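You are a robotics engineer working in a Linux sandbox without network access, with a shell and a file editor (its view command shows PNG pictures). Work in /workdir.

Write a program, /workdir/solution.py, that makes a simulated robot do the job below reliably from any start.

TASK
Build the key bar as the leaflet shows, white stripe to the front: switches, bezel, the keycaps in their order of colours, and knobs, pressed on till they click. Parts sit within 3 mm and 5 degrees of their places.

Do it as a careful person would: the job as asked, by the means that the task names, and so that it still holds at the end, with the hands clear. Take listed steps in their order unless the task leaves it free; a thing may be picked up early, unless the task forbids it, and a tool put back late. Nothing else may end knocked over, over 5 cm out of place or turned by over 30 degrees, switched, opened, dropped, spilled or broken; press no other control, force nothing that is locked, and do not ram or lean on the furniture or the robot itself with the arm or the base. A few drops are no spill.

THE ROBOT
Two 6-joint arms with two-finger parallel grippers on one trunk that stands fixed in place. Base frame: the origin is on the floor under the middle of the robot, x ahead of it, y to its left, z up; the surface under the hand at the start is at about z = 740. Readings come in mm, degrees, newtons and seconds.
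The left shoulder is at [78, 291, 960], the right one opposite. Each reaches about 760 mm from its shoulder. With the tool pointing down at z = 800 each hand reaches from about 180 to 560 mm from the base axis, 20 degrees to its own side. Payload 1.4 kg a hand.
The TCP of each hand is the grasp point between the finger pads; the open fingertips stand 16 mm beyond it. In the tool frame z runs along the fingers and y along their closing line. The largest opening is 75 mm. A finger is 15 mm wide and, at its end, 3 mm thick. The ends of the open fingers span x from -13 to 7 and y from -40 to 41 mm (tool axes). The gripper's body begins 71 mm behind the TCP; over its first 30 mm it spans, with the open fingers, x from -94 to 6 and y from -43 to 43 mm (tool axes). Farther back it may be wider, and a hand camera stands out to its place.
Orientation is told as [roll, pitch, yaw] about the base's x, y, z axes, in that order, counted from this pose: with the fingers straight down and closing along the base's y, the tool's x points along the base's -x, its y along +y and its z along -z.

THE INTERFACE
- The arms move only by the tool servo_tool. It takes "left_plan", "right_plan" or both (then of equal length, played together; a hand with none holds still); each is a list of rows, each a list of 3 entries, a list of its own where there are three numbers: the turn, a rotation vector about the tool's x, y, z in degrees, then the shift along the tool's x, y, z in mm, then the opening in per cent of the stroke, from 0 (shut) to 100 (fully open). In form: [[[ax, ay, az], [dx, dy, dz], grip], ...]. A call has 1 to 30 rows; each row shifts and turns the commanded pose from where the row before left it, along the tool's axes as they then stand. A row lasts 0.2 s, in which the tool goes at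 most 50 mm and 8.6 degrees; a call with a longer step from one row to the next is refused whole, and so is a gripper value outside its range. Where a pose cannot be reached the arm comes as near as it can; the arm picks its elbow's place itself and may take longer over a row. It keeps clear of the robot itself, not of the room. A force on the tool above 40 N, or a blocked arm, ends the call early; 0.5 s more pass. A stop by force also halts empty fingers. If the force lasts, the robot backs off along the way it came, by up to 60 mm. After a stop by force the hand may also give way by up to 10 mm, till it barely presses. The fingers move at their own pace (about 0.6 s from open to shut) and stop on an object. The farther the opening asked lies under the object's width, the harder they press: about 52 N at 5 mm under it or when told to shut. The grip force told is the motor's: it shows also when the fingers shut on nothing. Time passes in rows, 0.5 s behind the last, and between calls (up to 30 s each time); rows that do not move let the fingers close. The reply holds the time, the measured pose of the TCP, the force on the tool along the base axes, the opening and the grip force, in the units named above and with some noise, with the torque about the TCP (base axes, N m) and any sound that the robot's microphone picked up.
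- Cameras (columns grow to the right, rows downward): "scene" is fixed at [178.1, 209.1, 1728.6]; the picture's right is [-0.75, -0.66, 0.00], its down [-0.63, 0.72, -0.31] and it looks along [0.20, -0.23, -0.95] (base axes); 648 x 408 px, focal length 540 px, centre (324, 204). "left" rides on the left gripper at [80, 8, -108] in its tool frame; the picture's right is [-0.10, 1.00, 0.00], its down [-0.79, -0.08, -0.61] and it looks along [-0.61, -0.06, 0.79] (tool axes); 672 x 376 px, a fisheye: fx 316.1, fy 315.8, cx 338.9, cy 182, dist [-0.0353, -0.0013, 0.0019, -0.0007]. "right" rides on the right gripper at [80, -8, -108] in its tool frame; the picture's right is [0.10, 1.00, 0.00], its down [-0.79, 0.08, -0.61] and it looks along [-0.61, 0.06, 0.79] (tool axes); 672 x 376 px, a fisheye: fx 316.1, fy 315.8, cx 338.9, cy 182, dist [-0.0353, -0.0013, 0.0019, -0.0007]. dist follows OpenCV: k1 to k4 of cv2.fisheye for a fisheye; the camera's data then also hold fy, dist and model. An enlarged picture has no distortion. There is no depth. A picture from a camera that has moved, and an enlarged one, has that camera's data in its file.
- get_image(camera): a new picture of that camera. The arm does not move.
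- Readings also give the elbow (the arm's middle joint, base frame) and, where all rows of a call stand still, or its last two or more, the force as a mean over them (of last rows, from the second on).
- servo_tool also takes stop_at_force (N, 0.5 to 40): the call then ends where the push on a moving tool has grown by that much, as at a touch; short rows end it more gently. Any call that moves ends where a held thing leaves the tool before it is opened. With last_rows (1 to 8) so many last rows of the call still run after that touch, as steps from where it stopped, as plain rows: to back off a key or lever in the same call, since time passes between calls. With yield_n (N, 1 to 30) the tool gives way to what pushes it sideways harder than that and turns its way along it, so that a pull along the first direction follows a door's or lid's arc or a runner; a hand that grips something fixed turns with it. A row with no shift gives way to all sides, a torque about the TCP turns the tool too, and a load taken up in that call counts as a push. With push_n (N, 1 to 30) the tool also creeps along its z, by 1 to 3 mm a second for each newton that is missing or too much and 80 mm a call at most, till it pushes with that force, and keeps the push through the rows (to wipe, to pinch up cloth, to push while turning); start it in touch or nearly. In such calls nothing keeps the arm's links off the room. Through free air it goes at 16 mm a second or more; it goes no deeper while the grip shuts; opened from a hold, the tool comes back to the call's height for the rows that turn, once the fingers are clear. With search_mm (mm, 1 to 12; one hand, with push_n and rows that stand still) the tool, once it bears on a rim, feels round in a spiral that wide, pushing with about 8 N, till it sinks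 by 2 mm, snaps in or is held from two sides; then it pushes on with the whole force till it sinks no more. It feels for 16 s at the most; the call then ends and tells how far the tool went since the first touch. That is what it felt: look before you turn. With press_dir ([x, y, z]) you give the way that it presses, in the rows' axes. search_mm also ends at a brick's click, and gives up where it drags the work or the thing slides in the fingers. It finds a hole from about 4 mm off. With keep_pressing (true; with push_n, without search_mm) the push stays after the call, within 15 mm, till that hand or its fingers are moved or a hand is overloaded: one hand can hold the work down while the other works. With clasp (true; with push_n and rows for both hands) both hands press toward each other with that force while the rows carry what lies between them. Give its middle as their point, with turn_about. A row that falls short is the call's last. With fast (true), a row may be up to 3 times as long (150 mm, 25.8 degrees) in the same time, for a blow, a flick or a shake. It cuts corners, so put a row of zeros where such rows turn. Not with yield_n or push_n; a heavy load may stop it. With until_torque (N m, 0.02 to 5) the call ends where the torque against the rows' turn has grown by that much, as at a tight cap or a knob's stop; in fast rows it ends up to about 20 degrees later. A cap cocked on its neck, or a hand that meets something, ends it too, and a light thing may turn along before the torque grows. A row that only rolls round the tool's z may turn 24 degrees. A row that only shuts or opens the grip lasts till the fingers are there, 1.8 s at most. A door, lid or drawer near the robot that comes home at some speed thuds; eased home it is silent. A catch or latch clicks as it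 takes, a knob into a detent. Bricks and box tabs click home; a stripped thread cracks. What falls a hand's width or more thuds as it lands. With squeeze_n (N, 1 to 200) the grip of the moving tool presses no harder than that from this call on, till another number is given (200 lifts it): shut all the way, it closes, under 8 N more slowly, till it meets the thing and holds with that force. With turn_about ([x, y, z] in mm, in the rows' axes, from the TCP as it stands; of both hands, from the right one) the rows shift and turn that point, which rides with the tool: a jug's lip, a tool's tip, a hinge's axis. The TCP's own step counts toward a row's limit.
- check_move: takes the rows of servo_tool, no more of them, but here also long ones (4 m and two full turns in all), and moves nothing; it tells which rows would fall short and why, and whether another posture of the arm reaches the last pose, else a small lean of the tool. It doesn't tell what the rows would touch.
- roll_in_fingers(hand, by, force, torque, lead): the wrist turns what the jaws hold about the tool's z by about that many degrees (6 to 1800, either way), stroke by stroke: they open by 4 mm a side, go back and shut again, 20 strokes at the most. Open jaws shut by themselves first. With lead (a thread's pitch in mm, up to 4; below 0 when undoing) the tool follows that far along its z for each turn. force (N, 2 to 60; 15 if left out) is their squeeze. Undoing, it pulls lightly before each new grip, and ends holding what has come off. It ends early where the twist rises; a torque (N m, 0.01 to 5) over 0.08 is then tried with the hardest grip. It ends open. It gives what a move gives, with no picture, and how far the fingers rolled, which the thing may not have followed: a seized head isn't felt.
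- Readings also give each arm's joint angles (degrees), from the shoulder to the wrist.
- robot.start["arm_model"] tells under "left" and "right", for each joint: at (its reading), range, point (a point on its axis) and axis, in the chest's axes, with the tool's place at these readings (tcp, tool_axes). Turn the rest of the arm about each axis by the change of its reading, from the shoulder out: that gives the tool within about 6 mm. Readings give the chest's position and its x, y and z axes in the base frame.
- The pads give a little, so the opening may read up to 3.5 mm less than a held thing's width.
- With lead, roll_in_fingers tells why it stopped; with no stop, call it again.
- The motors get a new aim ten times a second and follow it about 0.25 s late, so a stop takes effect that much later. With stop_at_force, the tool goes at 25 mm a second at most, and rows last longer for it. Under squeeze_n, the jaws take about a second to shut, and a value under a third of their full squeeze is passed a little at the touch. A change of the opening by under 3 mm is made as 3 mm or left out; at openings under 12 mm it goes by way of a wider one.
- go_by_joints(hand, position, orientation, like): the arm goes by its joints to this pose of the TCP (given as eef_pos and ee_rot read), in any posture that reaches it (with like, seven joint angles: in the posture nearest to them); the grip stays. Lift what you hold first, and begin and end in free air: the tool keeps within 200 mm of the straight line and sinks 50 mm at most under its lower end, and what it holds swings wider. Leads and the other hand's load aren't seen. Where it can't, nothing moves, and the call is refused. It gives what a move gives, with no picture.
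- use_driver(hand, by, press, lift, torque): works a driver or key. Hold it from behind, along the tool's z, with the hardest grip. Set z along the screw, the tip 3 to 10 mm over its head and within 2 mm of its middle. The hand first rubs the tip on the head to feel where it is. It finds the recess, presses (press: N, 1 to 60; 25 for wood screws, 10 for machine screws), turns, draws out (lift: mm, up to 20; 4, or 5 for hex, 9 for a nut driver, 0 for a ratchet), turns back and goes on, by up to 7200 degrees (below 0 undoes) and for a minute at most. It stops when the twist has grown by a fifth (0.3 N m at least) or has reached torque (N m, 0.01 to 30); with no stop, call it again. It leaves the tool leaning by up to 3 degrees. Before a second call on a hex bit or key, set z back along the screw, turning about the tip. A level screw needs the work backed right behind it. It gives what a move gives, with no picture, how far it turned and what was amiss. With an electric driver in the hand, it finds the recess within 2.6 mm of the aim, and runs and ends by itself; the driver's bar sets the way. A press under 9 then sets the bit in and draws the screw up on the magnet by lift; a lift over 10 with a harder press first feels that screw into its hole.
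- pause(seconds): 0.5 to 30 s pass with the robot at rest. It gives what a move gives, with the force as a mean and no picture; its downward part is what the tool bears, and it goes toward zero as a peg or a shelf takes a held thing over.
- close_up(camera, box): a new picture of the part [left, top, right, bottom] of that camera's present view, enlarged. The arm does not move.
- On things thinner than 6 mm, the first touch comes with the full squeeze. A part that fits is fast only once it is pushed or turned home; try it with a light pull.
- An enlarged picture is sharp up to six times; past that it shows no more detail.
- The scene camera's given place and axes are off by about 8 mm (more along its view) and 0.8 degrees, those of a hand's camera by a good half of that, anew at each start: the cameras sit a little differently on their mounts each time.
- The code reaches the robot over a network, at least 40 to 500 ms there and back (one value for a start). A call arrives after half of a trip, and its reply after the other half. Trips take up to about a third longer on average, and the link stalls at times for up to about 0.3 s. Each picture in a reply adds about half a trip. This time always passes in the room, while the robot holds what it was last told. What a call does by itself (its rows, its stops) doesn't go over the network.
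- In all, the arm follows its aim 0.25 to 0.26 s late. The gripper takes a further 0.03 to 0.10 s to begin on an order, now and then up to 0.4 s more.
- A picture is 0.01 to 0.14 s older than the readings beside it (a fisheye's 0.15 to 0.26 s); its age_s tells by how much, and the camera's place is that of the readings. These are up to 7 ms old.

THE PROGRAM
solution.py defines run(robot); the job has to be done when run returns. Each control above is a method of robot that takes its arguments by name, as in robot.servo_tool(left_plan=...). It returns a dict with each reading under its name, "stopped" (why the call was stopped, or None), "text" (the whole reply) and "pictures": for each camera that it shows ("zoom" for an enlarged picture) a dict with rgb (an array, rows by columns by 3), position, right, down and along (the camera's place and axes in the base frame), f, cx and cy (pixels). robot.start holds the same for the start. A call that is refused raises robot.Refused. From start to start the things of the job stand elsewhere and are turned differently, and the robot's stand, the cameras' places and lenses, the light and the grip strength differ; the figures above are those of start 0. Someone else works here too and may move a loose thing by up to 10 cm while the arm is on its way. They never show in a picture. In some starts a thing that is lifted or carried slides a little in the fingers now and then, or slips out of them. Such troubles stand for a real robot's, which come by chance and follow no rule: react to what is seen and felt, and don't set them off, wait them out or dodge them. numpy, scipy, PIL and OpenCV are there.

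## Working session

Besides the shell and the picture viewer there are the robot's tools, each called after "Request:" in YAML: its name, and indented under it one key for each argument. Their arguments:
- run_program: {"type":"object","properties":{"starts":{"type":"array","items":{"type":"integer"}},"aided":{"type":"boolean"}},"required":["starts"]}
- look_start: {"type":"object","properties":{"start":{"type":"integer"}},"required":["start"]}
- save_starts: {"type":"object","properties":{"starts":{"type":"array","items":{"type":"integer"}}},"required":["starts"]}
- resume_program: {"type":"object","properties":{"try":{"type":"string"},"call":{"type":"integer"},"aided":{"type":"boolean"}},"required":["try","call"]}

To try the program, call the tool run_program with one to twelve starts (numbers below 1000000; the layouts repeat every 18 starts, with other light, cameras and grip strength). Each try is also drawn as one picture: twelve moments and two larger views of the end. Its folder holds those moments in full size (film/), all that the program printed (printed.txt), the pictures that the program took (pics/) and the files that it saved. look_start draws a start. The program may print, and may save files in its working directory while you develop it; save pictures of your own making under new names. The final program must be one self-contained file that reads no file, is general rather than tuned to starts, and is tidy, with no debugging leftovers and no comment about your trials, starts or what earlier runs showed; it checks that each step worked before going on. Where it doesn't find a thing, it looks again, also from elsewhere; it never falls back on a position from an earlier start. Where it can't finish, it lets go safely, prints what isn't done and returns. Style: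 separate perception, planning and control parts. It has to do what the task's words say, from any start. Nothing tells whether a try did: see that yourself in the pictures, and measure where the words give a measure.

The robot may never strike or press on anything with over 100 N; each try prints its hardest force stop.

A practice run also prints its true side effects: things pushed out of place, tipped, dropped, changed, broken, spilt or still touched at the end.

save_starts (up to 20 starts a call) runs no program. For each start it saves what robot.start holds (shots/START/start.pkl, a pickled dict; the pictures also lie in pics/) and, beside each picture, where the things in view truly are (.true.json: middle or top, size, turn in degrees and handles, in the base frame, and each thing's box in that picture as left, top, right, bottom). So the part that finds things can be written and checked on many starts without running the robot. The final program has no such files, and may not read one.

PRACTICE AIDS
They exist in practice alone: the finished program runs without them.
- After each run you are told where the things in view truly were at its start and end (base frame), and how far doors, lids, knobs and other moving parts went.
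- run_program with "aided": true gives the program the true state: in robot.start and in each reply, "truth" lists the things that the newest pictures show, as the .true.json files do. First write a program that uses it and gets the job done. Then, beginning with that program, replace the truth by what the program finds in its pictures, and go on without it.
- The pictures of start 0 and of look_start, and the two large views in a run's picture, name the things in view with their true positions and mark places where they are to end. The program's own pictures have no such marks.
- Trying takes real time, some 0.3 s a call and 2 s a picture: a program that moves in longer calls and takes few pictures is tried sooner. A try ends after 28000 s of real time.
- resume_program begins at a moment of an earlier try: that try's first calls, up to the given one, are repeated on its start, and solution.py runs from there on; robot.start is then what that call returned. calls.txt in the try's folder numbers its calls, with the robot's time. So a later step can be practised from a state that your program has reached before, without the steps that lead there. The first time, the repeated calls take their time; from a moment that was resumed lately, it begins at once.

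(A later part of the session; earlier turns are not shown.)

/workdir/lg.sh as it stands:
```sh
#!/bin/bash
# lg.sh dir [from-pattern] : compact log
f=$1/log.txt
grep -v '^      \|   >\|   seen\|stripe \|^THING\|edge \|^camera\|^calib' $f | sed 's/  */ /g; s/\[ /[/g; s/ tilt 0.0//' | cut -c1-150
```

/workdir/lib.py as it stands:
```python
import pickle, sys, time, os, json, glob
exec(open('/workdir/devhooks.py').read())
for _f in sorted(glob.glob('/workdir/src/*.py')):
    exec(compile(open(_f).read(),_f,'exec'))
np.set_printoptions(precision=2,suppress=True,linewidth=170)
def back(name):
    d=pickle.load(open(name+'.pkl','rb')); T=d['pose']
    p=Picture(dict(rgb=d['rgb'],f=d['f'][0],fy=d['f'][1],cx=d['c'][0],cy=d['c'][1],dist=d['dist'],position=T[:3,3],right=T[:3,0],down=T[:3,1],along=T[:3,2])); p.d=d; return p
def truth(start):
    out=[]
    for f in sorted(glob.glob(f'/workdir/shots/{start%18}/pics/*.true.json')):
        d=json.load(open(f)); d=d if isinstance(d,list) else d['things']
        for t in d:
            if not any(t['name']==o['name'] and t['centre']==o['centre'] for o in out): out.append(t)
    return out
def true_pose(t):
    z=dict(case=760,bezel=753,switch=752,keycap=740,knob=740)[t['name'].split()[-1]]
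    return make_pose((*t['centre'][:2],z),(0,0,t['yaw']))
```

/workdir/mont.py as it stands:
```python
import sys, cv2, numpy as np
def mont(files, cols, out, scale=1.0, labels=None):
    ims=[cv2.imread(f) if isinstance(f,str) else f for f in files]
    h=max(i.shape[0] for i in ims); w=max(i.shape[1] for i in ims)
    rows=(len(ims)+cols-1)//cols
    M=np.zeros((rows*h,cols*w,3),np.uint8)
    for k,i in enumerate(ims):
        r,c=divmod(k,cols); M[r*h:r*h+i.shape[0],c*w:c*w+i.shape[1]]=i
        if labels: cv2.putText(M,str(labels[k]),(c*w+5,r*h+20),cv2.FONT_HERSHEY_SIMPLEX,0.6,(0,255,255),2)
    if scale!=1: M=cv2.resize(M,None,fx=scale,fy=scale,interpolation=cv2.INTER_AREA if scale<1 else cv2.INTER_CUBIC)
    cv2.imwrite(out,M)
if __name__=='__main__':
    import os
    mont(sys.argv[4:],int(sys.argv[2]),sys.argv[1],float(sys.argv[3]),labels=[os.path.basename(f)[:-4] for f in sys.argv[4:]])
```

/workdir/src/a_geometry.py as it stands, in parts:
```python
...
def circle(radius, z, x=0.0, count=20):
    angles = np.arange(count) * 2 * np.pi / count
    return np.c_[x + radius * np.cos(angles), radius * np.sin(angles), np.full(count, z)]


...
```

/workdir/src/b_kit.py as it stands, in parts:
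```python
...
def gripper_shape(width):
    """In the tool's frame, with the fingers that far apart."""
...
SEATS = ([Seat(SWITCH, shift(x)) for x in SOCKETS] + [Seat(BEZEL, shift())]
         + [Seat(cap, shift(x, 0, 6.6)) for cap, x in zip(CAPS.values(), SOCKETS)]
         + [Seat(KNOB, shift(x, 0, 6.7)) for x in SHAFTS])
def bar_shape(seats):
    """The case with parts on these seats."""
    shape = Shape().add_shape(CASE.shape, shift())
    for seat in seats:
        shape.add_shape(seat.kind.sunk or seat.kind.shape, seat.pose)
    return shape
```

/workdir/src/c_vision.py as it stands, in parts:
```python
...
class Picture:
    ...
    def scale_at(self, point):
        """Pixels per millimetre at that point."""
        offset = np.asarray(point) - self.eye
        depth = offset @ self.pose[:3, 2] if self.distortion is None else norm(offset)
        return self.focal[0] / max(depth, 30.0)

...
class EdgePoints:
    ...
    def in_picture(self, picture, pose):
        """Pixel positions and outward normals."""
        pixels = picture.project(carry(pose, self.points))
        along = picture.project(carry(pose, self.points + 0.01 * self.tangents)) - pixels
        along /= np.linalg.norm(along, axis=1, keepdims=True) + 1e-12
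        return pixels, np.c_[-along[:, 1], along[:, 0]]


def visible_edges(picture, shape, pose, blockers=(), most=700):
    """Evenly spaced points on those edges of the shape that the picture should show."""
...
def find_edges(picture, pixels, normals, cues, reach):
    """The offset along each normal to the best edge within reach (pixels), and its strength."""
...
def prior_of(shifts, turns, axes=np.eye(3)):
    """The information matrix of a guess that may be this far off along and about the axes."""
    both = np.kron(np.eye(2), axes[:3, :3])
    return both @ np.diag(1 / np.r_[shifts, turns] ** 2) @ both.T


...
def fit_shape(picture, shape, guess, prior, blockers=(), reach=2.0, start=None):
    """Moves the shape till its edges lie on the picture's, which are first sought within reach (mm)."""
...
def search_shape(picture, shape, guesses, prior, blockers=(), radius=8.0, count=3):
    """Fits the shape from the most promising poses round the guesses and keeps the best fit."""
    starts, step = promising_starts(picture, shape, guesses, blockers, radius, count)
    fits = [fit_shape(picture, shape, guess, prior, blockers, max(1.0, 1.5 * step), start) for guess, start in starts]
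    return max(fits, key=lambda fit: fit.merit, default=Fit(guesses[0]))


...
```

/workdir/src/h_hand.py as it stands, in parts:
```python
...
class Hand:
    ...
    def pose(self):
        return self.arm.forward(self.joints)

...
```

View /workdir/view/b.png

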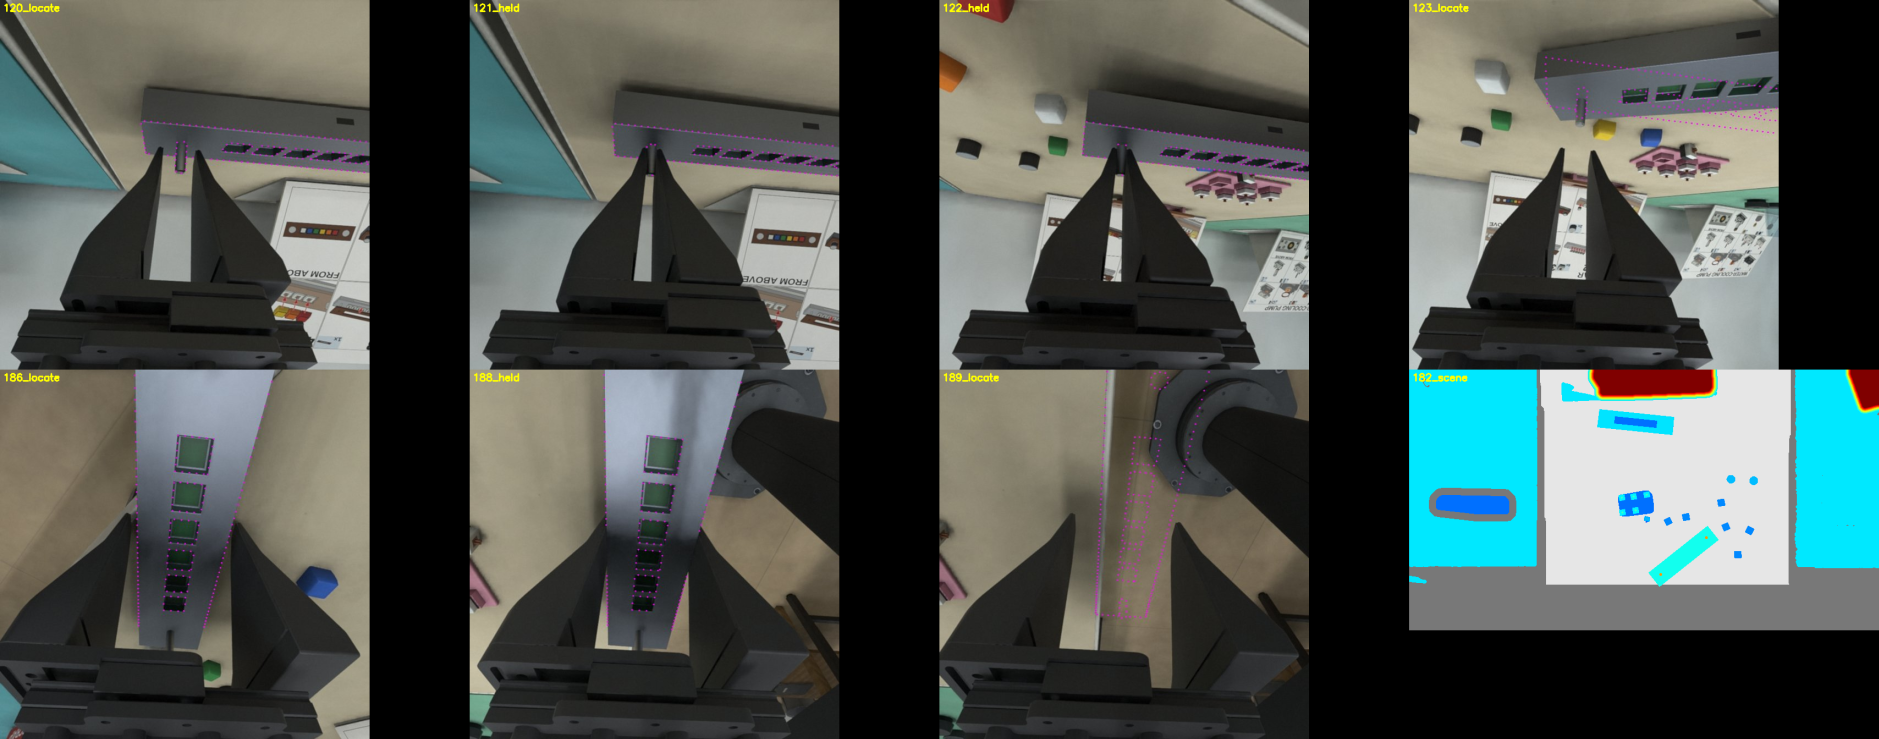

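View /workdir/runs/035_start9/film.png

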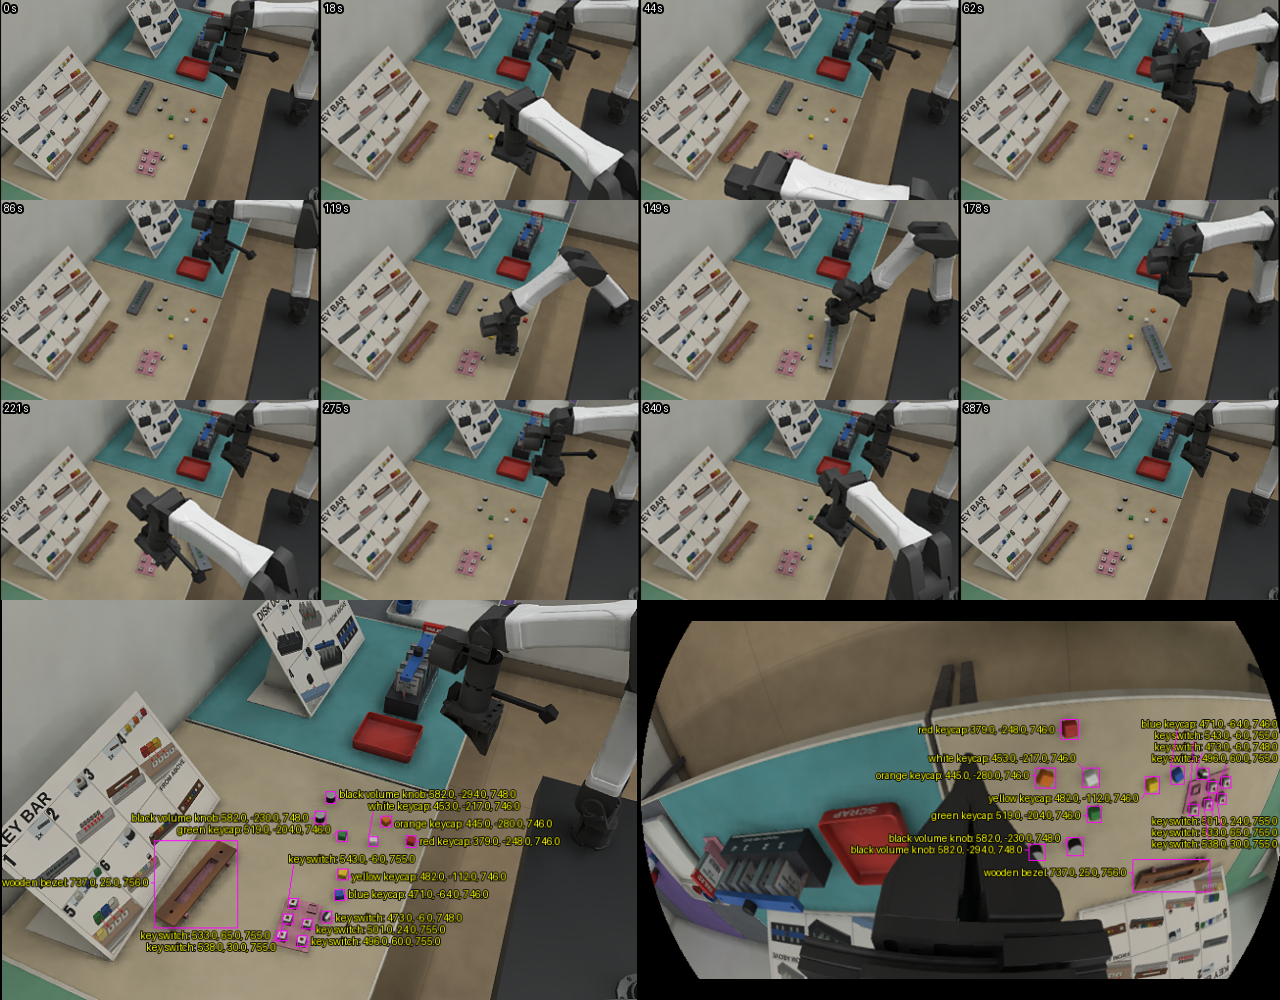

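```bash
cd /workdir; ./lg.sh runs/035_start5 | awk '/^SEAT 5/{f=1} f' | grep -v ' held' | head -60; echo; ./lg.sh runs/035_start19 | awk '/^SEAT 7/{f=1} f' | grep -v 'located\|pick miss\|PLAN' | cut -c1-100 | head -120
```

```text
SEAT 5 switch 319.1
PLAN 7.1 stage [424.15 240.54 745.81] yaw -105.0 tilt 12.0
TAKE switch [521.75 148.21 747.69] yaw -111.7 tilt 81.1 left x 0 tilt 30 joints [24.55 61.69 64. 55.21 119.94 90.37]
 located switch [-1.23 -0.2 1.11 0.19 -1. -1.3 ] 0.81 125
 located switch [0.01 0.34 -1.09 -4.02 2.81 1.42] 0.97 142
 pick miss [0.12 -0.53 2.02 -0.44 -0.41 -1.51] [-0.55 0.62 -2.23]
 located switch [0.13 0.16 -0.22 0.05 0.24 0.39] 0.96 141
 pick miss [-0.11 0.21 1.69 -0.39 -0.16 -0.46] [-0.57 0.44 -3.18]
 located switch [-0.41 0.17 -0.13 0.36 -0.12 -0.03] 0.94 137
 pick miss [0.07 0.47 -0.87 -0.2 0.33 -0.44] [-0.23 0.17 -2.51]
 set down [-0.49 0.47 1.09 0.16 -0. -0.39] 2.8
 located switch [0.33 1.18 2.1 -0.17 0.71 -0.04] 0.91 134
PLAN 0.0 last [388.01 23.29 760.61] yaw -90.0 tilt 0.2
TAKE switch [423.83 241.64 746.7 ] yaw -105.4 tilt 0.7 left x 0 tilt 0 joints [16.46 37.93 108.17 34.61 90.06 -88.97]
 located switch [3.12 3.58 -0.68 1.11 -0.15 0.02] 0.82 124
 located switch [-0.38 -0.3 -0.4 0.2 -0.43 -0.04] 0.81 119
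 pick miss [0.46 0.75 -0.55 0.3 -0.13 0.28] [-0.25 -0.19 -1.89]
 located case [-0.33 -0.61 -0.05 -0. 0.04 -0.16] 0.87 682
 bar 0.92 249 SIGHT [0.67 -0.81 41.52 0.08 -0.2 -0.04] [0.45 -0.44 -0.53]
 bar 0.89 282 SIGHT [-0.13 -0.16 3.03 0.09 -0.46 0.01] [0.3 -0.65 -1.19]
 bar 0.92 291 SIGHT [-0.32 0.04 0.67 0.05 -0.22 -0.17] [0.3 -0.65 -1.19]
 inspect switch [-0.39 -0.01 0.86 -0.48 0.46 -0.01] 0.99 139 bar 0.99
SEAT 6 bezel 380.7
PLAN 6.5 stage [512. 328. 740.] yaw 180.0
TAKE bezel [669.61 190.39 752.6 ] yaw 81.9 left x 80.3 tilt 40 joints [2.26 66.58 58.33 15.93 86.4 -4.66]
 located bezel [0.06 1.02 0.84 -0.14 -0.21 0.49] 0.76 505
 located bezel [-1.23 -1.4 0.92 -0.19 -0.1 -0.39] 0.82 452
 pick miss [1.19 2.05 2.82 -0.42 -0.48 -0.25] [-0.62 -0.47 -4.39]
 located bezel [-0.98 -0.8 -0.04 -0.01 0.1 0.2 ] 0.84 470
 pick miss [1.54 1.63 1.65 -0.5 -0.38 -0.51] [-0.83 -0.93 -5.48]
 located bezel [-0.16 -0.27 -0.1 0.09 0.05 -0.07] 0.81 438
 pick miss [-0.6 -0.72 -0.04 0.06 -0.22 -0.49] [-0.46 -0.21 -5.42]
 set down [-0.67 0.03 0.54 0.14 -0.08 -0.29] 3.3
 located bezel [-0.57 2.78 0.57 0.41 0.18 0.42] 0.98 648
PLAN 0.0 last [388.03 70.45 760.71] yaw 90.1 tilt 0.1
TAKE bezel [510.75 330.8 740.57] yaw -179.9 tilt 0.4 left x 0 tilt 0 joints [-3.28 65.07 57.53 58.06 90.29 -3.15]
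 located bezel [-1.74 -2.1 -0.78 0.28 0.24 -0.3 ] 0.95 641
 located bezel [0.69 0.55 -0.26 0.19 0.1 0.04] 0.91 550
 pick miss [-0.3 -0.52 -0.48 0.16 -0.29 -0.22] [-0.77 -0.23 -4.94]
 located case [0.15 -1.93 0.89 -0.03 -0.06 -0.32] 0.82 881
 bar 0.93 864 SIGHT [-1.49 -61.58 39.79 -0.26 0.62 0.14] [0.73 -0.7 -1.19]
 bar 0.72 538 SIGHT [1.16 -0.74 15.51 0.42 0.26 -0.36] [1.07 -0.29 -1.19]
 bar 0.78 589 SIGHT [0.93 0.03 12.75 0.7 0.18 -0.34] [0.79 -0.57 -1.19]
 bar 0.81 648 SIGHT [0.76 -0.16 0.2 0.87 0.37 -0.24] [0.79 -0.57 -1.19]
 inspect bezel [0.56 -0.17 0.48 0.45 0.44 -0.26] 0.92 620 bar 0.81
SEAT 7 red keycap 439.9
PLAN 1.2 last [388.14 118.29 767.7 ] yaw 179.9 tilt 0.1
TAKE red keycap [378.21 -77.42 740. ] yaw 169.5 left x 0 tilt 10 joints [51.16 64.16 57.82 52.08 82.08 -48.87]
 located red keycap [-2.95 -1.39 0.26 -0.06 0.05 -0.24] 1.0 89
 located red keycap [0. -0.89 0.44 0.01 -0.25 0.05] 1.0 98
 pick miss [0.22 1.85 0.48 -0.35 -0.41 0.06] [-0.47 -0.76 -5.55]
 located case [1.48 -1.27 -0.26 -0.04 0.08 -0.13] 0.75 813
 bar 0.73 532 SIGHT [-4.27 -0.99 42.13 0.61 0.49 0.02] [0.79 -0.57 -1.19]
 bar 0.64 411 SIGHT [1.16 -0.37 0.59 -0.46 0.11 -0.19] [0.73 -0.17 -1.19]
 bar 0.68 444 SIGHT [1.03 -0.13 -0.99 -0.79 -0.04 0.19] [0.73 -0.17 -1.19]
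 inspect red keycap [0.23 -0.11 -0.46 -1.02 0.08 -0.38] 1.0 89 bar 0.77
SEAT 8 orange keycap 465.1
PLAN 4.1 last [389.35 98.87 767.71] yaw -90.7 tilt 0.9
TAKE orange keycap [591.52 -202.95 740. ] yaw 173.8 right x 0 tilt 20 joints [11.21 66.12 56.46 39.59 96.14 16.33]
 located orange keycap [-1.14 2.97 -3.09 0.04 0.09 -0.01] 1.0 96

SEAT 7 red keycap 345.1
TAKE red keycap [476.11 -346.24 740. ] yaw -170.4 right x 0 tilt 0 joints [-11.62 50.27 86.98 43.55 
 held [-0. 1.09 0.42 -1.42 -0.32 -0.32] 1.0 45 SLID
 held [-0.01 0.07 -0.19 0.03 -0.31 -0.16] 0.88 39 
 bar 0.71 309 SIGHT [7.47 -4.61 34.51 -0.12 -1.32 -0.63] [1.74 -0.05 -0.43]
 held [-0.01 0.02 -0.12 -0.11 -0.17 -0.09] 0.93 42 
 bar 0.65 298 SIGHT [-0.6 0.09 1.03 0.7 -0.56 -0.09] [1.68 0.23 -0.43]
 held [-0.02 -0.08 0.05 -0.08 -0.51 -0.17] 0.96 43 
 bar 0.71 321 SIGHT [-0.1 0.16 -0.06 1.18 -0.73 0.15] [1.68 0.23 -0.43]
 inspect red keycap [0.62 0.25 1.99 1.12 -0.01 0.43] 1.0 82 bar 0.77
SEAT 8 orange keycap 381.4
TAKE orange keycap [529.95 -310.42 740. ] yaw -91.7 right x 0 tilt 0 joints [-6.32 58.48 70.92 51.42
 held [0.5 0.03 0.55 0.07 0.68 -0.48] 0.99 39 
 held [0.6 0.01 0.23 0.32 0.62 -0.82] 0.78 31 
 bar 0.71 338 SIGHT [2.74 -2.91 35.78 -1.02 -0.75 -0.15] [1.68 0.23 -0.43]
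 held [0.42 0.01 0.63 0.03 0.63 -0.46] 0.95 38 
 bar 0.69 272 SIGHT [-0.42 0.09 0.33 0.38 0.11 -0.08] [1.88 0.94 -0.43]
 held [0.38 0.07 0.69 -0.15 0.62 0.05] 0.92 37 
 bar 0.69 265 SIGHT [-0.43 0.02 -0.61 0.9 -0.04 0.28] [1.88 0.94 -0.43]
 inspect orange keycap [0.55 0.08 1.68 0.76 1.69 0.43] 0.95 77 bar 0.65
SEAT 9 yellow keycap 418.1
TAKE yellow keycap [284.17 -83.85 740. ] yaw -178.2 left x 0 tilt 0 joints [62.39 62.41 63.32 55.16 
 held [0.09 -0.53 -0.03 0.14 0.22 0.41] 0.91 41 
 held [0.15 -0.4 -0.24 0.11 0.04 0.3 ] 0.98 44 
 bar 0.52 296 SIGHT [-5.95 1.14 38.37 -0.36 0.72 0.75] [-1.5 -1.41 0. ]
 held [0.09 -0.6 0.03 -0.02 0.1 0.46] 1.0 31 
 bar 0.67 373 SIGHT [-2.36 0.42 12.87 0.41 -0.01 0.02] [-0.6 -1.58 0. ]
 held [-0. -0.43 -0.07 0.14 0.75 0.79] 1.0 24 
 bar 0.67 353 SIGHT [0.55 -0.09 0.87 0.74 -0.07 -0.02] [-0.58 -1.46 0. ]
 held [0.07 -0.35 -0.1 0.23 0.61 0.36] 1.0 21 
 bar 0.73 369 SIGHT [0.48 0.09 -0.52 0.75 -0.2 -0.34] [-0.58 -1.46 0. ]
 inspect yellow keycap [-0.41 0.36 0.9 1.31 -0.67 -0.14] 1.0 58 bar 0.63
SEAT 10 green keycap 450.8
TAKE green keycap [454.15 -209.88 740. ] yaw -112.3 right x 0 tilt 0 joints [18.13 50.32 86.92 43.6 
 held [0.3 -0. 0.15 0.56 -0.15 -0.55] 1.0 47 
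 held [0.42 -0.02 0.29 0.48 -0.29 -0.44] 1.0 47 
 bar 0.66 346 SIGHT [-0.08 -4.26 40.18 0.91 0.45 0.11] [1.88 0.94 -0.43]
 held [0.21 -0.01 -0.01 0.58 0.06 -0.59] 0.98 46 
 bar 0.69 318 SIGHT [-0.96 0.07 2.24 -0.13 -0.3 0.29] [1.45 1. -0.43]
 inspect green keycap [0.53 0.01 2.68 0.94 -0.51 0.47] 1.0 81 bar 0.63
 inspect green keycap [0.26 -0.62 1.01 -1.15 -0.09 0.24] 0.86 33 bar 0.71
 inspect green keycap [-0.12 0.98 1.41 -0. -0.03 -0.25] 0.5 24 bar 0.62
SETBACK the green keycap is not on its seat
work spot [346.81 -7.19 760. ] yaw -89.7 3.6 stay 3.6
SEAT 10 green keycap 633.1
 inspect green keycap [-0.13 0.1 1.84 1.46 -0.53 0.94] 1.0 58 bar 0.63
 inspect green keycap [-0.62 0.12 1.26 1. -0.52 0.69] 1.0 57 bar 0.75
SEAT 11 blue keycap 652.4
TAKE blue keycap [401.78 -225.27 740. ] yaw 151.3 right x 0 tilt 0 joints [8.43 41.95 103.07 35.82 8
 held [0.03 -0.02 0.03 -0.14 -0.19 -0.21] 1.0 39 
 held [0.34 0.01 -0.29 0.01 0.14 -0.18] 1.0 42 
 bar 0.74 424 SIGHT [1.43 -1.77 38.39 0.02 1.01 -0.36] [1.45 1. -0.43]
 held [0.2 -0.03 -0.46 -0.43 0.44 -0.11] 1.0 42 
 bar 0.77 279 SIGHT [-0.73 -0.29 0.41 -1.29 0.6 -0.2 ] [0.71 0.76 -0.43]
 held [0.27 -0.03 -0.37 -0.2 0.39 -0.58] 1.0 41 
 bar 0.66 224 SIGHT [-0.21 0.16 -0.12 -0.21 -0.17 -0.53] [0.71 0.76 -0.43]
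 inspect blue keycap [0.04 0.21 0.28 1.35 0.13 -0.33] 1.0 81 bar 0.76
SEAT 12 white keycap 681.9
TAKE white keycap [320.97 -240.58 740. ] yaw -87.3 right x 0 tilt 0 joints [3.91 23.52 136.7 20.62 9
 held [-0.13 0.02 -0.32 0.01 -0.23 -0.63] 0.9 40 
 held [-0.25 0.2 0.15 0.23 0.11 0.93] 0.58 28 
 bar 0.73 350 SIGHT [-0.78 -1.84 40.6 -0.12 -0.09 1.28] [0.71 0.76 -0.43]
 held [-0.31 0.07 0.07 0.12 0.1 -0.01] 0.44 20 
 bar 0.86 308 SIGHT [-0.01 -1.75 4.58 0.07 -0.04 -0.67] [1.12 0.69 -0.43]
 farther 0.56
 held [-0.47 -0.01 0.26 0.04 0.18 -0.42] 0.72 32 
 bar 0.84 295 SIGHT [-0.48 -0.08 0.81 0.43 0.03 -0.32] [0.78 -0.25 -0.43]
 held [-0.55 0.03 0.29 -0.28 0.18 -0.55] 0.74 33 
 bar 0.83 253 SIGHT [-0.28 0.14 -0.28 0.89 -0.03 -0.41] [0.78 -0.25 -0.43]
 inspect white keycap [0.49 0.17 1.3 0.49 1.63 0.02] 0.91 74 bar 0.83
SEAT 13 knob 719.5
TAKE knob [476.39 -247.65 740. ] yaw -178.7 right x 0 tilt 0 joints [11.02 54.53 78.09 48.24 89.91 -
 held [-0.04 -0.03 -0.22 0.34 0.04 0.14] 0.82 87 
 held [-0.04 -0.04 -0.25 0.33 0.01 0.15] 0.79 84 
 bar 0.76 151 SIGHT [-3.94 2.63 41.31 0.92 0.36 0.26] [0.78 -0.25 -0.43]
 held [-0.03 0. -0.19 0.4 0.07 0.09] 0.73 77 
 bar 0.77 220 SIGHT [0.35 0.86 9.62 -0.59 0.02 0.12] [0.06 -0.14 -1.9 ]
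 farther -0.56
 held [0.05 0.07 -0.03 0.32 0.07 0.12] 0.65 69 
 bar 0.88 270 SIGHT [0.5 0.36 3.09 -0.66 0.57 -0.04] [0.31 0.21 -1.9 ]
 held [0.03 0.13 0.02 0.52 0.15 0.05] 0.75 80 
 bar 0.89 298 SIGHT [0.26 0.41 0.91 -0.91 0.42 0.26] [0.31 0.21 -1.9 ]
 inspect knob [0.36 0.13 0.52 -0. -0.75 0.93] 0.77 117 bar 0.83
SEAT 14 knob 749.8
TAKE knob [538.9 -235.08 740. ] yaw 179.7 right x 0 tilt 0 joints [3.04 63.12 61.16 56.56 90.04 78.2
 held [-0.13 0.42 -0.15 -0.13 -0.07 -0.14] 0.8 85 
 held [-0.08 0.41 -0.1 -0.08 -0.17 -0.17] 0.74 79 
 bar 0.69 266 SIGHT [0.52 -6.37 37.86 -0.06 -0.43 0.51] [0.31 0.21 -1.9 ]
 held [-0.08 0.35 0.05 -0.13 -0.14 -0.04] 0.71 75 
 bar 0.64 166 SIGHT [-0.78 -1.57 10.62 -0.44 -0.03 0.58] [0.11 -0.98 -1.9 ]
 farther 0.26
 held [-0.05 0.31 0.09 -0.35 -0.25 -0.2 ] 0.68 72 
 bar 0.61 232 SIGHT [-0.1 -0.2 10.36 -0.08 0.26 0.24] [0.12 -1.4 -1.9 ]
 farther 0.31
 held [-0.01 0.21 0.1 -0.85 0.08 -0.1 ] 0.14 12 
SETBACK the knob does not sit in the fingers as it should
 held [-1.1 -0.11 1.18 0.29 -0.11 -0.14] 0.2 24 SLID
work spot [347.09 -7.56 760. ] yaw -90.0 3.0 stay 3.0
SEAT 14 knob 890.0
 inspect knob [-0.24 -0.14 2.42 0.14 -0.13 -0.01] 0.04 6 bar 0.65
SETBACK no way was found to move the knob
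work spot [347.52 -13.09 760. ] yaw -90.2 3.0 stay 3.0
SEAT 14 knob 981.3
 inspect knob [-0.18 0.11 1.81 -0.07 -0.07 -0.01] 0.02 3 bar 0.66
SETBACK no way was found to move the knob
```

```bash
cd /workdir; d=runs/035_start19; grep -n '' $d/log.txt | awk '/SEAT 14/{c++} c==1' | grep -v 'seen\|_view' | sed -n '18,62p' | cut -c1-170; grep 'THING knob' $d/log.txt | tail -2; ls $d | grep 'held\|sight\|inspect\|locate' | grep jpg | tail -22 | tr '\n' ' '
```

```text
1135:   held [-0.13  0.42 -0.15 -0.13 -0.07 -0.14] 0.8 85 
1136:   > 390_held
1137:      775.0 r n29 [340.  -85.4 824.8] F [0. 0. 0.] w 20.8 
1138:   located case [ 3.34  2.04 -0.25 -0.19  0.08 -0.42] 0.72 483
1139:   > 391_locate
1140:   held [-0.08  0.41 -0.1  -0.08 -0.17 -0.17] 0.74 79 
1141:   > 392_held
1142:   bar 0.69 266 SIGHT [ 0.52 -6.37 37.86 -0.06 -0.43  0.51] [ 0.31  0.21 -1.9 ]
1143:   > 393_sight
1144:      778.4 r n9 [345.1 -83.2 796.5] F [0. 1. 7.] w 20.8 
1145:   held [-0.08  0.35  0.05 -0.13 -0.14 -0.04] 0.71 75 
1146:   > 394_held
1147:   bar 0.64 166 SIGHT [-0.78 -1.57 10.62 -0.44 -0.03  0.58] [ 0.11 -0.98 -1.9 ]
1148:   > 395_sight
1149:   farther 0.26
1150:      781.5 r n9 [346.1 -83.8 796.2] F [-1.  0.  8.] w 20.8 
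1151:   held [-0.05  0.31  0.09 -0.35 -0.25 -0.2 ] 0.68 72 
1152:   > 396_held
1153:   bar 0.61 232 SIGHT [-0.1  -0.2  10.36 -0.08  0.26  0.24] [ 0.12 -1.4  -1.9 ]
1154:   > 397_sight
1155:   farther 0.31
1156:      783.6 r n4 [345.7 -83.4 796.1] F [-1.  0.  8.] w 20.8 
1157:      784.9 r n3 [344.9 -82.6 796. ] F [ 0. -0.  9.] w 20.8 
1158:      786.1 r n3 [344.7 -82.6 795.3] F [ 2.  1. 14.] w 20.8 
1159:      787.4 r n3 [343.7 -81.  793.1] F [-0. -1. 18.] w 20.8 
1160:      788.7 r n3 [344.4 -74.3 783.8] F [ 0.  0. 20.] w 20.8 
1161:      790.0 r n3 [344.2 -71.4 779.7] F [ 1.  2. 21.] w 20.8 
1162:      791.1 r n2 [345.1 -75.5 784.8] F [ 1.  1. -2.] w 20.8 
1163:   held [-0.01  0.21  0.1  -0.85  0.08 -0.1 ] 0.14 12 
1164:   > 398_held
1165:SETBACK the knob does not sit in the fingers as it should
1166:      792.9 r n3 [344.5 -75.  809.9] F [-0.  0. -1.] w 20.8 
1167:      798.7 r n24 [448.8 -20.5 790.6] F [ 0. -1.  0.] w 20.8 
1168:   held [-1.1  -0.11  1.18  0.29 -0.11 -0.14] 0.2 24 SLID
1169:   > 399_held
1170:      801.5 r n8 [446.5 -20.1 758.7] F [ 0. -0.  0.] w 20.8 
1171:      802.8 r n2 [445.6 -19.8 758.2] F [ 0.  0. -0.] w 30.7 
1172:      804.1 r n3 [445.1 -19.8 787.2] F [ 1. -0. -1.] w 30.7 
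1173:      807.1 r n12 [ 314.5 -241.9  988.8] F [1. 0. 1.] w 0.0 
1177:      809.9 r n6 [ 311.  -137.6  997.8] F [-0. -0. -0.] w 0.0 
1181:      814.9 r n12 [366.1 -78.2 919.8] F [-0.  0.  1.] w 0.0 
1183:      817.8 r n8 [ 400.  -132.3 1006.5] F [-0.  0.  0.] w 0.0 
1189:      821.9 r n5 [ 501.6 -221.2 1005.1] F [-2.  0. -2.] w 0.0 
1191:      824.9 r n9 [ 347.7 -274.3  975.7] F [1. 0. 0.] w 0.0 
1195:      828.5 r n4 [ 289.  -357.5  951.6] F [ 2.  0. -1.] w 0.0 
THING knob [349.19  59.97 740.  ] yaw 45.0 tilt 0.0 740.0
THING knob [438.6  -17.41 751.68] yaw 154.7 tilt 92.8 740.0
382_held.jpg 383_sight.jpg 384_held.jpg 385_sight.jpg 386_inspect.jpg 387_locate.jpg 388_locate.jpg 389_locate.jpg 390_held.jpg 391_locate.jpg 392_held.jpg 393_sight.jpg 394_held.jpg 395_sight.jpg 396_held.jpg 397_sight.jpg 398_held.jpg 399_held.jpg 448_locate.jpg 449_inspect.jpg 497_locate.jpg 498_inspect.jpg 
```

```bash
cd /workdir; d=runs/035_start19; python3 mont.py view/b.png 4 0.62 $d/383_sight.jpg $d/386_inspect.jpg $d/395_sight.jpg $d/397_sight.jpg $d/398_held.jpg $d/399_held.jpg $d/449_inspect.jpg $d/447_scene.png 2>&1 | tail -1; ls $d/*scene*; grep -n '' $d/log.txt | awk '/SEAT 10/{c++} c==1' | sed -n '16,48p' | cut -c1-150
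```

```text
AttributeError: 'NoneType' object has no attribute 'shape'
runs/035_start19/085_scene.png
runs/035_start19/086_scene.pkl
runs/035_start19/292_scene.png
runs/035_start19/293_scene.pkl
runs/035_start19/312_scene.png
runs/035_start19/313_scene.pkl
runs/035_start19/345_scene.png
runs/035_start19/346_scene.pkl
runs/035_start19/421_scene.png
runs/035_start19/422_scene.pkl
runs/035_start19/446_scene.png
runs/035_start19/447_scene.pkl
runs/035_start19/473_scene.png
runs/035_start19/474_scene.pkl
runs/035_start19/495_scene.png
runs/035_start19/496_scene.pkl
743:      469.1 r n9 [342.3 -13.9 825.2] F [-1. -0. -1.] w 17.4 
744:   located case [ 2.15  0.41  1.11 -0.66  0.24 -0.14] 0.76 789
745:   > 245_locate
746:   held [ 0.42 -0.02  0.29  0.48 -0.29 -0.44] 1.0 47 
747:   > 246_held
748:   bar 0.66 346 SIGHT [-0.08 -4.26 40.18  0.91  0.45  0.11] [ 1.88  0.94 -0.43]
749:   > 247_sight
750:      472.4 r n9 [345.8 -13.1 786.4] F [-0. -0.  2.] w 17.4 
751:   held [ 0.21 -0.01 -0.01  0.58  0.06 -0.59] 0.98 46 
752:   > 248_held
753:   bar 0.69 318 SIGHT [-0.96  0.07  2.24 -0.13 -0.3   0.29] [ 1.45  1.   -0.43]
754:   > 249_sight
755:      474.1 r n2 [345.2 -14.5 786.1] F [ 1.  1. -1.] w 27.6 
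756:      475.3 r n3 [344.8 -15.5 818.9] F [ 1. -1. -1.] w 27.6 
757:   inspect green keycap [ 0.53  0.01  2.68  0.94 -0.51  0.47] 1.0 81 bar 0.63
758:   > 250_inspect
759:      480.2 r n19 [ 291.5 -358.1  954.1] F [1. 0. 0.] w 27.6 
760:      484.7 l n19 [351.  -22.4 831.6] F [-2.  3.  0.] w 0.0 
761:   located case [ -3.85 -20.36   0.91   0.28  -0.11  -0.3 ] 0.74 604
762:   > 251_locate
763:   inspect green keycap [ 0.26 -0.62  1.01 -1.15 -0.09  0.24] 0.86 33 bar 0.71
764:   > 252_inspect
765:      488.0 l n9 [346.6 -44.6 795.7] F [ 1. -3.  1.] w 0.0 
766:      489.2 l n3 [345.6 -43.6 788.2] F [ 1. -1.  6.] w 0.0 
767:      490.5 l n3 [344.7 -44.4 787.1] F [-1.  1. 12.] w 0.0 
768:      491.7 l n3 [344.8 -43.8 786.2] F [-0.  1. 17.] w 0.0 
769:      493.0 l n3 [344.  -44.3 785.4] F [ 0.  0. 22.] w 0.0 
770:      494.5 l n3 [344.5 -42.9 784.1] F [-1.  1. 28.] w 0.0 
771:      495.8 l n3 [346.2 -42.5 789.8] F [ 0. -0.  1.] w 0.0 
772:      497.0 l n3 [345.9 -40.  819.6] F [ 0. -0.  0.] w 0.0 
773:   inspect green keycap [-0.12  0.98  1.41 -0.   -0.03 -0.25] 0.5 24 bar 0.62
774:   > 253_inspect
775:SETBACK the green keycap is not on its seat
```

```bash
cd /workdir; d=runs/035_start19; python3 mont.py view/b.png 4 0.62 $d/249_sight.jpg $d/251_locate.jpg $d/252_inspect.jpg $d/253_inspect.jpg $d/395_sight.jpg $d/397_sight.jpg $d/398_held.jpg $d/449_inspect.jpg 2>&1 | tail -1; grep -n '' $d/log.txt | awk '/SEAT 10/{c++} c==2' | sed -n '1,16p' | cut -c1-150
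```

```text
975:SEAT 10 green keycap 633.1
976:      638.7 r n4 [ 290.  -358.1  953.3] F [ 2. -1.  1.] w 0.0 
977:      643.1 l n19 [348.8 -22.9 832.3] F [-2.  3.  0.] w 0.0 
978:   located case [-3.96 -3.34  0.81 -0.29  0.72 -0.05] 0.79 669
979:   > 347_locate
980:   inspect green keycap [-0.13  0.1   1.84  1.46 -0.53  0.94] 1.0 58 bar 0.63
981:   > 348_inspect
982:      646.3 l n9 [346.8 -27.  799. ] F [-2.  1.  5.] w 0.0 
983:      647.5 l n3 [346.2 -27.7 798.3] F [ 2. -1.  8.] w 0.0 
984:      648.8 l n3 [346.2 -27.4 797.1] F [ 1. -1. 14.] w 0.0 
985:      650.1 l n3 [345.7 -27.4 795.3] F [-1. -0. 19.] w 0.0 ['heard: snap']
986:      651.1 l n2 [348.1 -25.3 798.5] F [-0. -1.  2.] w 0.0 
987:      652.4 l n3 [347.9 -23.1 829.2] F [-1. -1. -2.] w 0.0 
988:   inspect green keycap [-0.62  0.12  1.26  1.   -0.52  0.69] 1.0 57 bar 0.75
989:   > 349_inspect
990:SEAT 11 blue keycap 652.4
```

View /workdir/view/b.png

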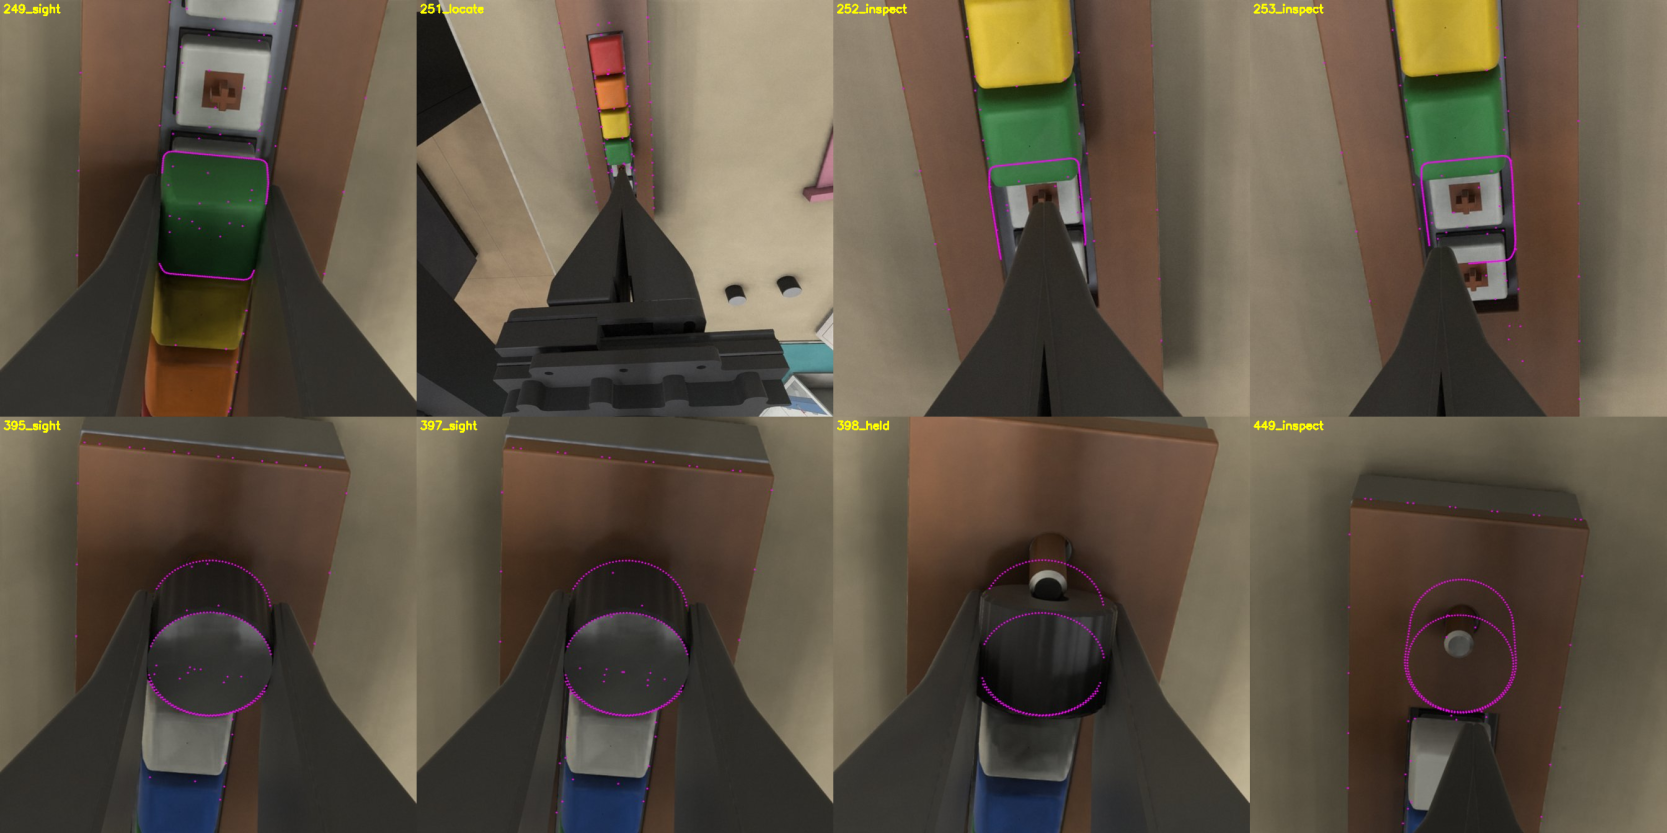

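```bash
cd /workdir; ls runs/031_start0/*.pkl | head -30; ls runs/035_start19/*.pkl | grep -v 'view\|scene' | tr '\n' ' '; ls runs/035_start19/pics | head -5; ls runs/035_start19/pics | wc -l; cat runs/035_start19/pics/$(ls runs/035_start19/pics | grep json | tail -1); cat t17.py | head -50
```

```text
runs/031_start0/bar_left0_110.pkl
runs/031_start0/bar_left0_230.pkl
runs/031_start0/bar_left1_110.pkl
runs/031_start0/bar_left1_230.pkl
runs/031_start0/bar_left2_110.pkl
runs/031_start0/bar_left2_230.pkl
runs/031_start0/bar_left3_110.pkl
runs/031_start0/bar_left3_230.pkl
runs/031_start0/bar_left4_110.pkl
runs/031_start0/bar_left4_230.pkl
runs/031_start0/bar_left5_110.pkl
runs/031_start0/bar_left5_230.pkl
runs/031_start0/bar_right0_110.pkl
runs/031_start0/bar_right0_230.pkl
runs/031_start0/bar_right1_110.pkl
runs/031_start0/bar_right1_230.pkl
runs/031_start0/bar_right2_110.pkl
runs/031_start0/bar_right2_230.pkl
runs/031_start0/bar_right3_110.pkl
runs/031_start0/bar_right3_230.pkl
runs/031_start0/bar_right4_110.pkl
runs/031_start0/bar_right4_230.pkl
runs/031_start0/bar_right5_110.pkl
runs/031_start0/bar_right5_230.pkl
runs/031_start0/hover16.pkl
runs/031_start0/hover24.pkl
runs/031_start0/hover33.pkl
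runs/031_start0/hover42.pkl
runs/031_start0/hover61.pkl
runs/031_start0/hover8.pkl
runs/035_start19/081_seen.pkl runs/035_start19/208_held.pkl runs/035_start19/209_locate.pkl runs/035_start19/255_seen.pkl runs/035_start19/259_seen.pkl runs/035_start19/264_seen.pkl runs/035_start19/267_seen.pkl runs/035_start19/269_seen.pkl runs/035_start19/273_seen.pkl runs/035_start19/282_seen.pkl runs/035_start19/285_seen.pkl runs/035_start19/288_seen.pkl runs/035_start19/290_seen.pkl runs/035_start19/291_seen.pkl runs/035_start19/295_seen.pkl runs/035_start19/296_seen.pkl runs/035_start19/297_seen.pkl runs/035_start19/302_seen.pkl runs/035_start19/304_seen.pkl runs/035_start19/307_seen.pkl runs/035_start19/310_seen.pkl runs/035_start19/311_seen.pkl runs/035_start19/315_seen.pkl runs/035_start19/318_seen.pkl runs/035_start19/322_seen.pkl runs/035_start19/323_seen.pkl runs/035_start19/325_seen.pkl runs/035_start19/326_seen.pkl runs/035_start19/330_seen.pkl runs/035_start19/334_seen.pkl runs/035_start19/338_seen.pkl runs/035_start19/339_seen.pkl runs/035_start19/342_seen.pkl runs/035_start19/365_held.pkl runs/035_start19/367_held.pkl runs/035_start19/398_held.pkl runs/035_start19/399_held.pkl runs/035_start19/401_seen.pkl runs/035_start19/403_seen.pkl runs/035_start19/407_seen.pkl runs/035_start19/410_seen.pkl runs/035_start19/412_seen.pkl runs/035_start19/414_seen.pkl runs/035_start19/416_seen.pkl runs/035_start19/418_seen.pkl runs/035_start19/424_seen.pkl runs/035_start19/426_seen.pkl runs/035_start19/427_seen.pkl runs/035_start19/428_seen.pkl runs/035_start19/430_seen.pkl runs/035_start19/432_seen.pkl runs/035_start19/433_seen.pkl runs/035_start19/435_seen.pkl runs/035_start19/439_seen.pkl runs/035_start19/440_seen.pkl runs/035_start19/443_seen.pkl runs/035_start19/448_locate.pkl runs/035_start19/451_seen.pkl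 runs/035_start19/453_seen.pkl runs/035_start19/455_seen.pkl runs/035_start19/458_seen.pkl runs/035_start19/461_seen.pkl runs/035_start19/463_seen.pkl runs/035_start19/465_seen.pkl runs/035_start19/467_seen.pkl runs/035_start19/472_seen.pkl runs/035_start19/476_seen.pkl runs/035_start19/478_seen.pkl runs/035_start19/480_seen.pkl runs/035_start19/483_seen.pkl runs/035_start19/485_seen.pkl runs/035_start19/487_seen.pkl runs/035_start19/489_seen.pkl runs/035_start19/493_seen.pkl runs/035_start19/497_locate.pkl 000_left.json
000_left.png
000_right.json
000_right.png
000_scene.json
810
{"position": [348.9, -173.0, 937.2], "right": [-0.9987, -0.0502, 0.0061], "down": [-0.035, 0.7748, 0.6312], "along": [-0.0365, 0.6301, -0.7756], "f": 1496.7, "cx": 364.6, "cy": 647.8, "age_s": 0.178}exec(open('lib.py').read()); exec(open('expA.py').read())
import glob
KN=knob_shape(); CP={c:cap_shape(c) for c in COLOURS}
data=[]
def parts(ncap,knob):
    P=[('bz',BZ,np.eye(4))]+[('sw',SW,shift(x)) for x in SOCKETS[ncap:]]+[('cap',CP[c],shift(x,0,7)) for c,x in zip(COLOURS[:ncap],SOCKETS)]
    return P+([('knob',KN,shift(80,0,7))] if knob else [])
def add(p,case,P,extra=()):
    B=Shape()
    for k,sh,T in P: B.add_shape(sh,T)
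    bl=[(gripper_shape(p.d['width']+.6),p.d['tool'])]
    f=search_shape(p,B,case,[8,8,3,1,1,2],bl+[(sh,case@T) for sh,T in extra],radius=10); f=fit_shape(p,B,f.pose,[8,8,3,1,1,2],bl+[(sh,f.pose@T) for sh,T in extra])
    if f.support<0.6: print('skip',f.support); return
    data.append(dict(p=p,P=P,pose=f.pose,bl=bl,extra=extra))
for n in sorted(glob.glob('runs/031_start0/bar_*.pkl')):
    p=back(n[:-4]); add(p,p.d['case'],parts(6,True),[(KN,shift(-82,-14,9))])
for n in sorted(glob.glob('runs/031_start0/pressed*.pkl')+glob.glob('runs/028_start0/pressed*.pkl')):
    p=back(n[:-4]); nc=sum(k in COLOURS for k,_ in p.d['placed'])
    if nc<6: add(p,p.d['case'],parts(nc+1,False))
KINDS=['bz','sw','cap','knob']; x=np.zeros((4,4))   # width scale, height scale, dz, taper
def deform(pts,v): return np.c_[pts[:,:2]*(1+v[0]+v[3]*pts[:,2:]/12),pts[:,2]*(1+v[1])+v[2]]
for it in range(3):
    obs=[]
    for i,d in enumerate(data):
        for j,(k,sh,T) in enumerate(d['P']):
            others=[(s2,d['pose']@T2) for j2,(_,s2,T2) in enumerate(d['P']) if j2!=j]+[(s2,d['pose']@T2) for s2,T2 in d['extra']]
            e=visible_edges(d['p'],sh,d['pose']@T,d['bl']+others,most=300)
            if len(e)<5: continue
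            e2=EdgePoints(deform(e.points,x[KINDS.index(k)]),e.tangents,e.cues); px,nm=e2.in_picture(d['p'],d['pose']@T); off,st=find_edges(d['p'],px,nm,e.cues,5 if it==0 else 3); ok=st>3
            obs.append((i,KINDS.index(k),T,e.points[ok],(px+off[:,None]*nm)[ok],nm[ok]))
    pr=np.array([[1e-5,.1,1e-4,1e-5],[.03,.1,.5,1e-5],[.03,.1,2,.03],[.03,.1,2,1e-5]])
    def res(v):
        X=v[:16].reshape(4,4); Ps=[nudged(d['pose'],v[16+6*i:22+6*i]) for i,d in enumerate(data)]
        return np.concatenate([((data[i]['p'].project(carry(Ps[i]@T,deform(pts,X[k])))-f)*nm).sum(1)/.5 for i,k,T,pts,f,nm in obs]+[3*(X/pr).ravel()])
    r=least_squares(res,np.r_[x.ravel(),np.zeros(6*len(data))],loss='soft_l1',x_scale=np.r_[pr.ravel(),np.ones(6*len(data))],max_nfev=8); x=r.x[:16].reshape(4,4)
    for i,d in enumerate(data): d['pose']=nudged(d['pose'],r.x[16+6*i:22+6*i])
    print(len(data),np.median(np.abs(r.fun)).round(2)); print((x*(100,100,1,100)).round(2))
print([round(d['pose'][2,3],1) for d in data])
```

```bash
cd /workdir; df -h /workdir | tail -1; du -sh runs; ls runs/035_start19/pics | sed -n '6,14p'; head -12 runs/035_start19/calls.txt | cut -c1-120; cat > t22.py <<'E'
exec(open('lib.py').read())
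def overlay(p,shape,pose,bl,most=900,k=2):
    im=cv2.resize(p.rgb[...,::-1],None,fx=k,fy=k,interpolation=cv2.INTER_CUBIC); im=np.clip(im*1.25,0,255).astype(np.uint8)
    e=visible_edges(p,shape,pose,bl,most=most); px,nm=e.in_picture(p,pose); off,st=find_edges(p,px,nm,e.cues,3.0)
    ok=(np.abs(off)<max(1,0.2*p.scale_at(pose[:3,3])))&(st>1.5)
    for q,o in zip(px,ok): cv2.circle(im,(int(q[0]*16*k-8),int(q[1]*16*k-8)),22,(0,255,0) if o else (255,0,255),-1,cv2.LINE_AA,4)
    return im
if __name__=='__main__':
  ims=[]
  for n,fit in (('runs/031_start0/bar_left1_110',SEATS[:13]+SEATS[14:]),('runs/031_start0/hover24',SEATS[:9])):
    p=back(n); bl=[(gripper_shape(p.d['width']+.6),p.d['tool'])]; B=bar_shape(fit)
    f=search_shape(p,B,[p.d['case']],prior_of((8,8,3),(1,1,2)),bl,10); f=fit_shape(p,B,f.pose,prior_of((8,8,3),(1,1,2)),bl); print(f.support,f.length)
    ims.append(overlay(p,B,f.pose,bl,700,1.4))
  cv2.imwrite('view/b.png',np.hstack(ims))
E
python3 t22.py
```

```text
/dev/vda        252G  4.4G   77G   6% /
3.0G	runs
000_scene.png
001_zoom.json
001_zoom.png
002_zoom.json
002_zoom.png
005_left.json
005_left.png
006_zoom.json
006_zoom.png
1 0.1 s close_up
2 0.6 s close_up
3 2.4 s servo_tool
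4 4.5 s servo_tool
5 4.6 s get_image
6 5.3 s close_up
7 5.7 s close_up
8 6.1 s close_up
9 6.4 s close_up
10 6.9 s close_up
11 7.3 s close_up
12 7.8 s close_up
0.8300653594771242 716.1739021918161
0.5020242914979757 441.122978220368
```

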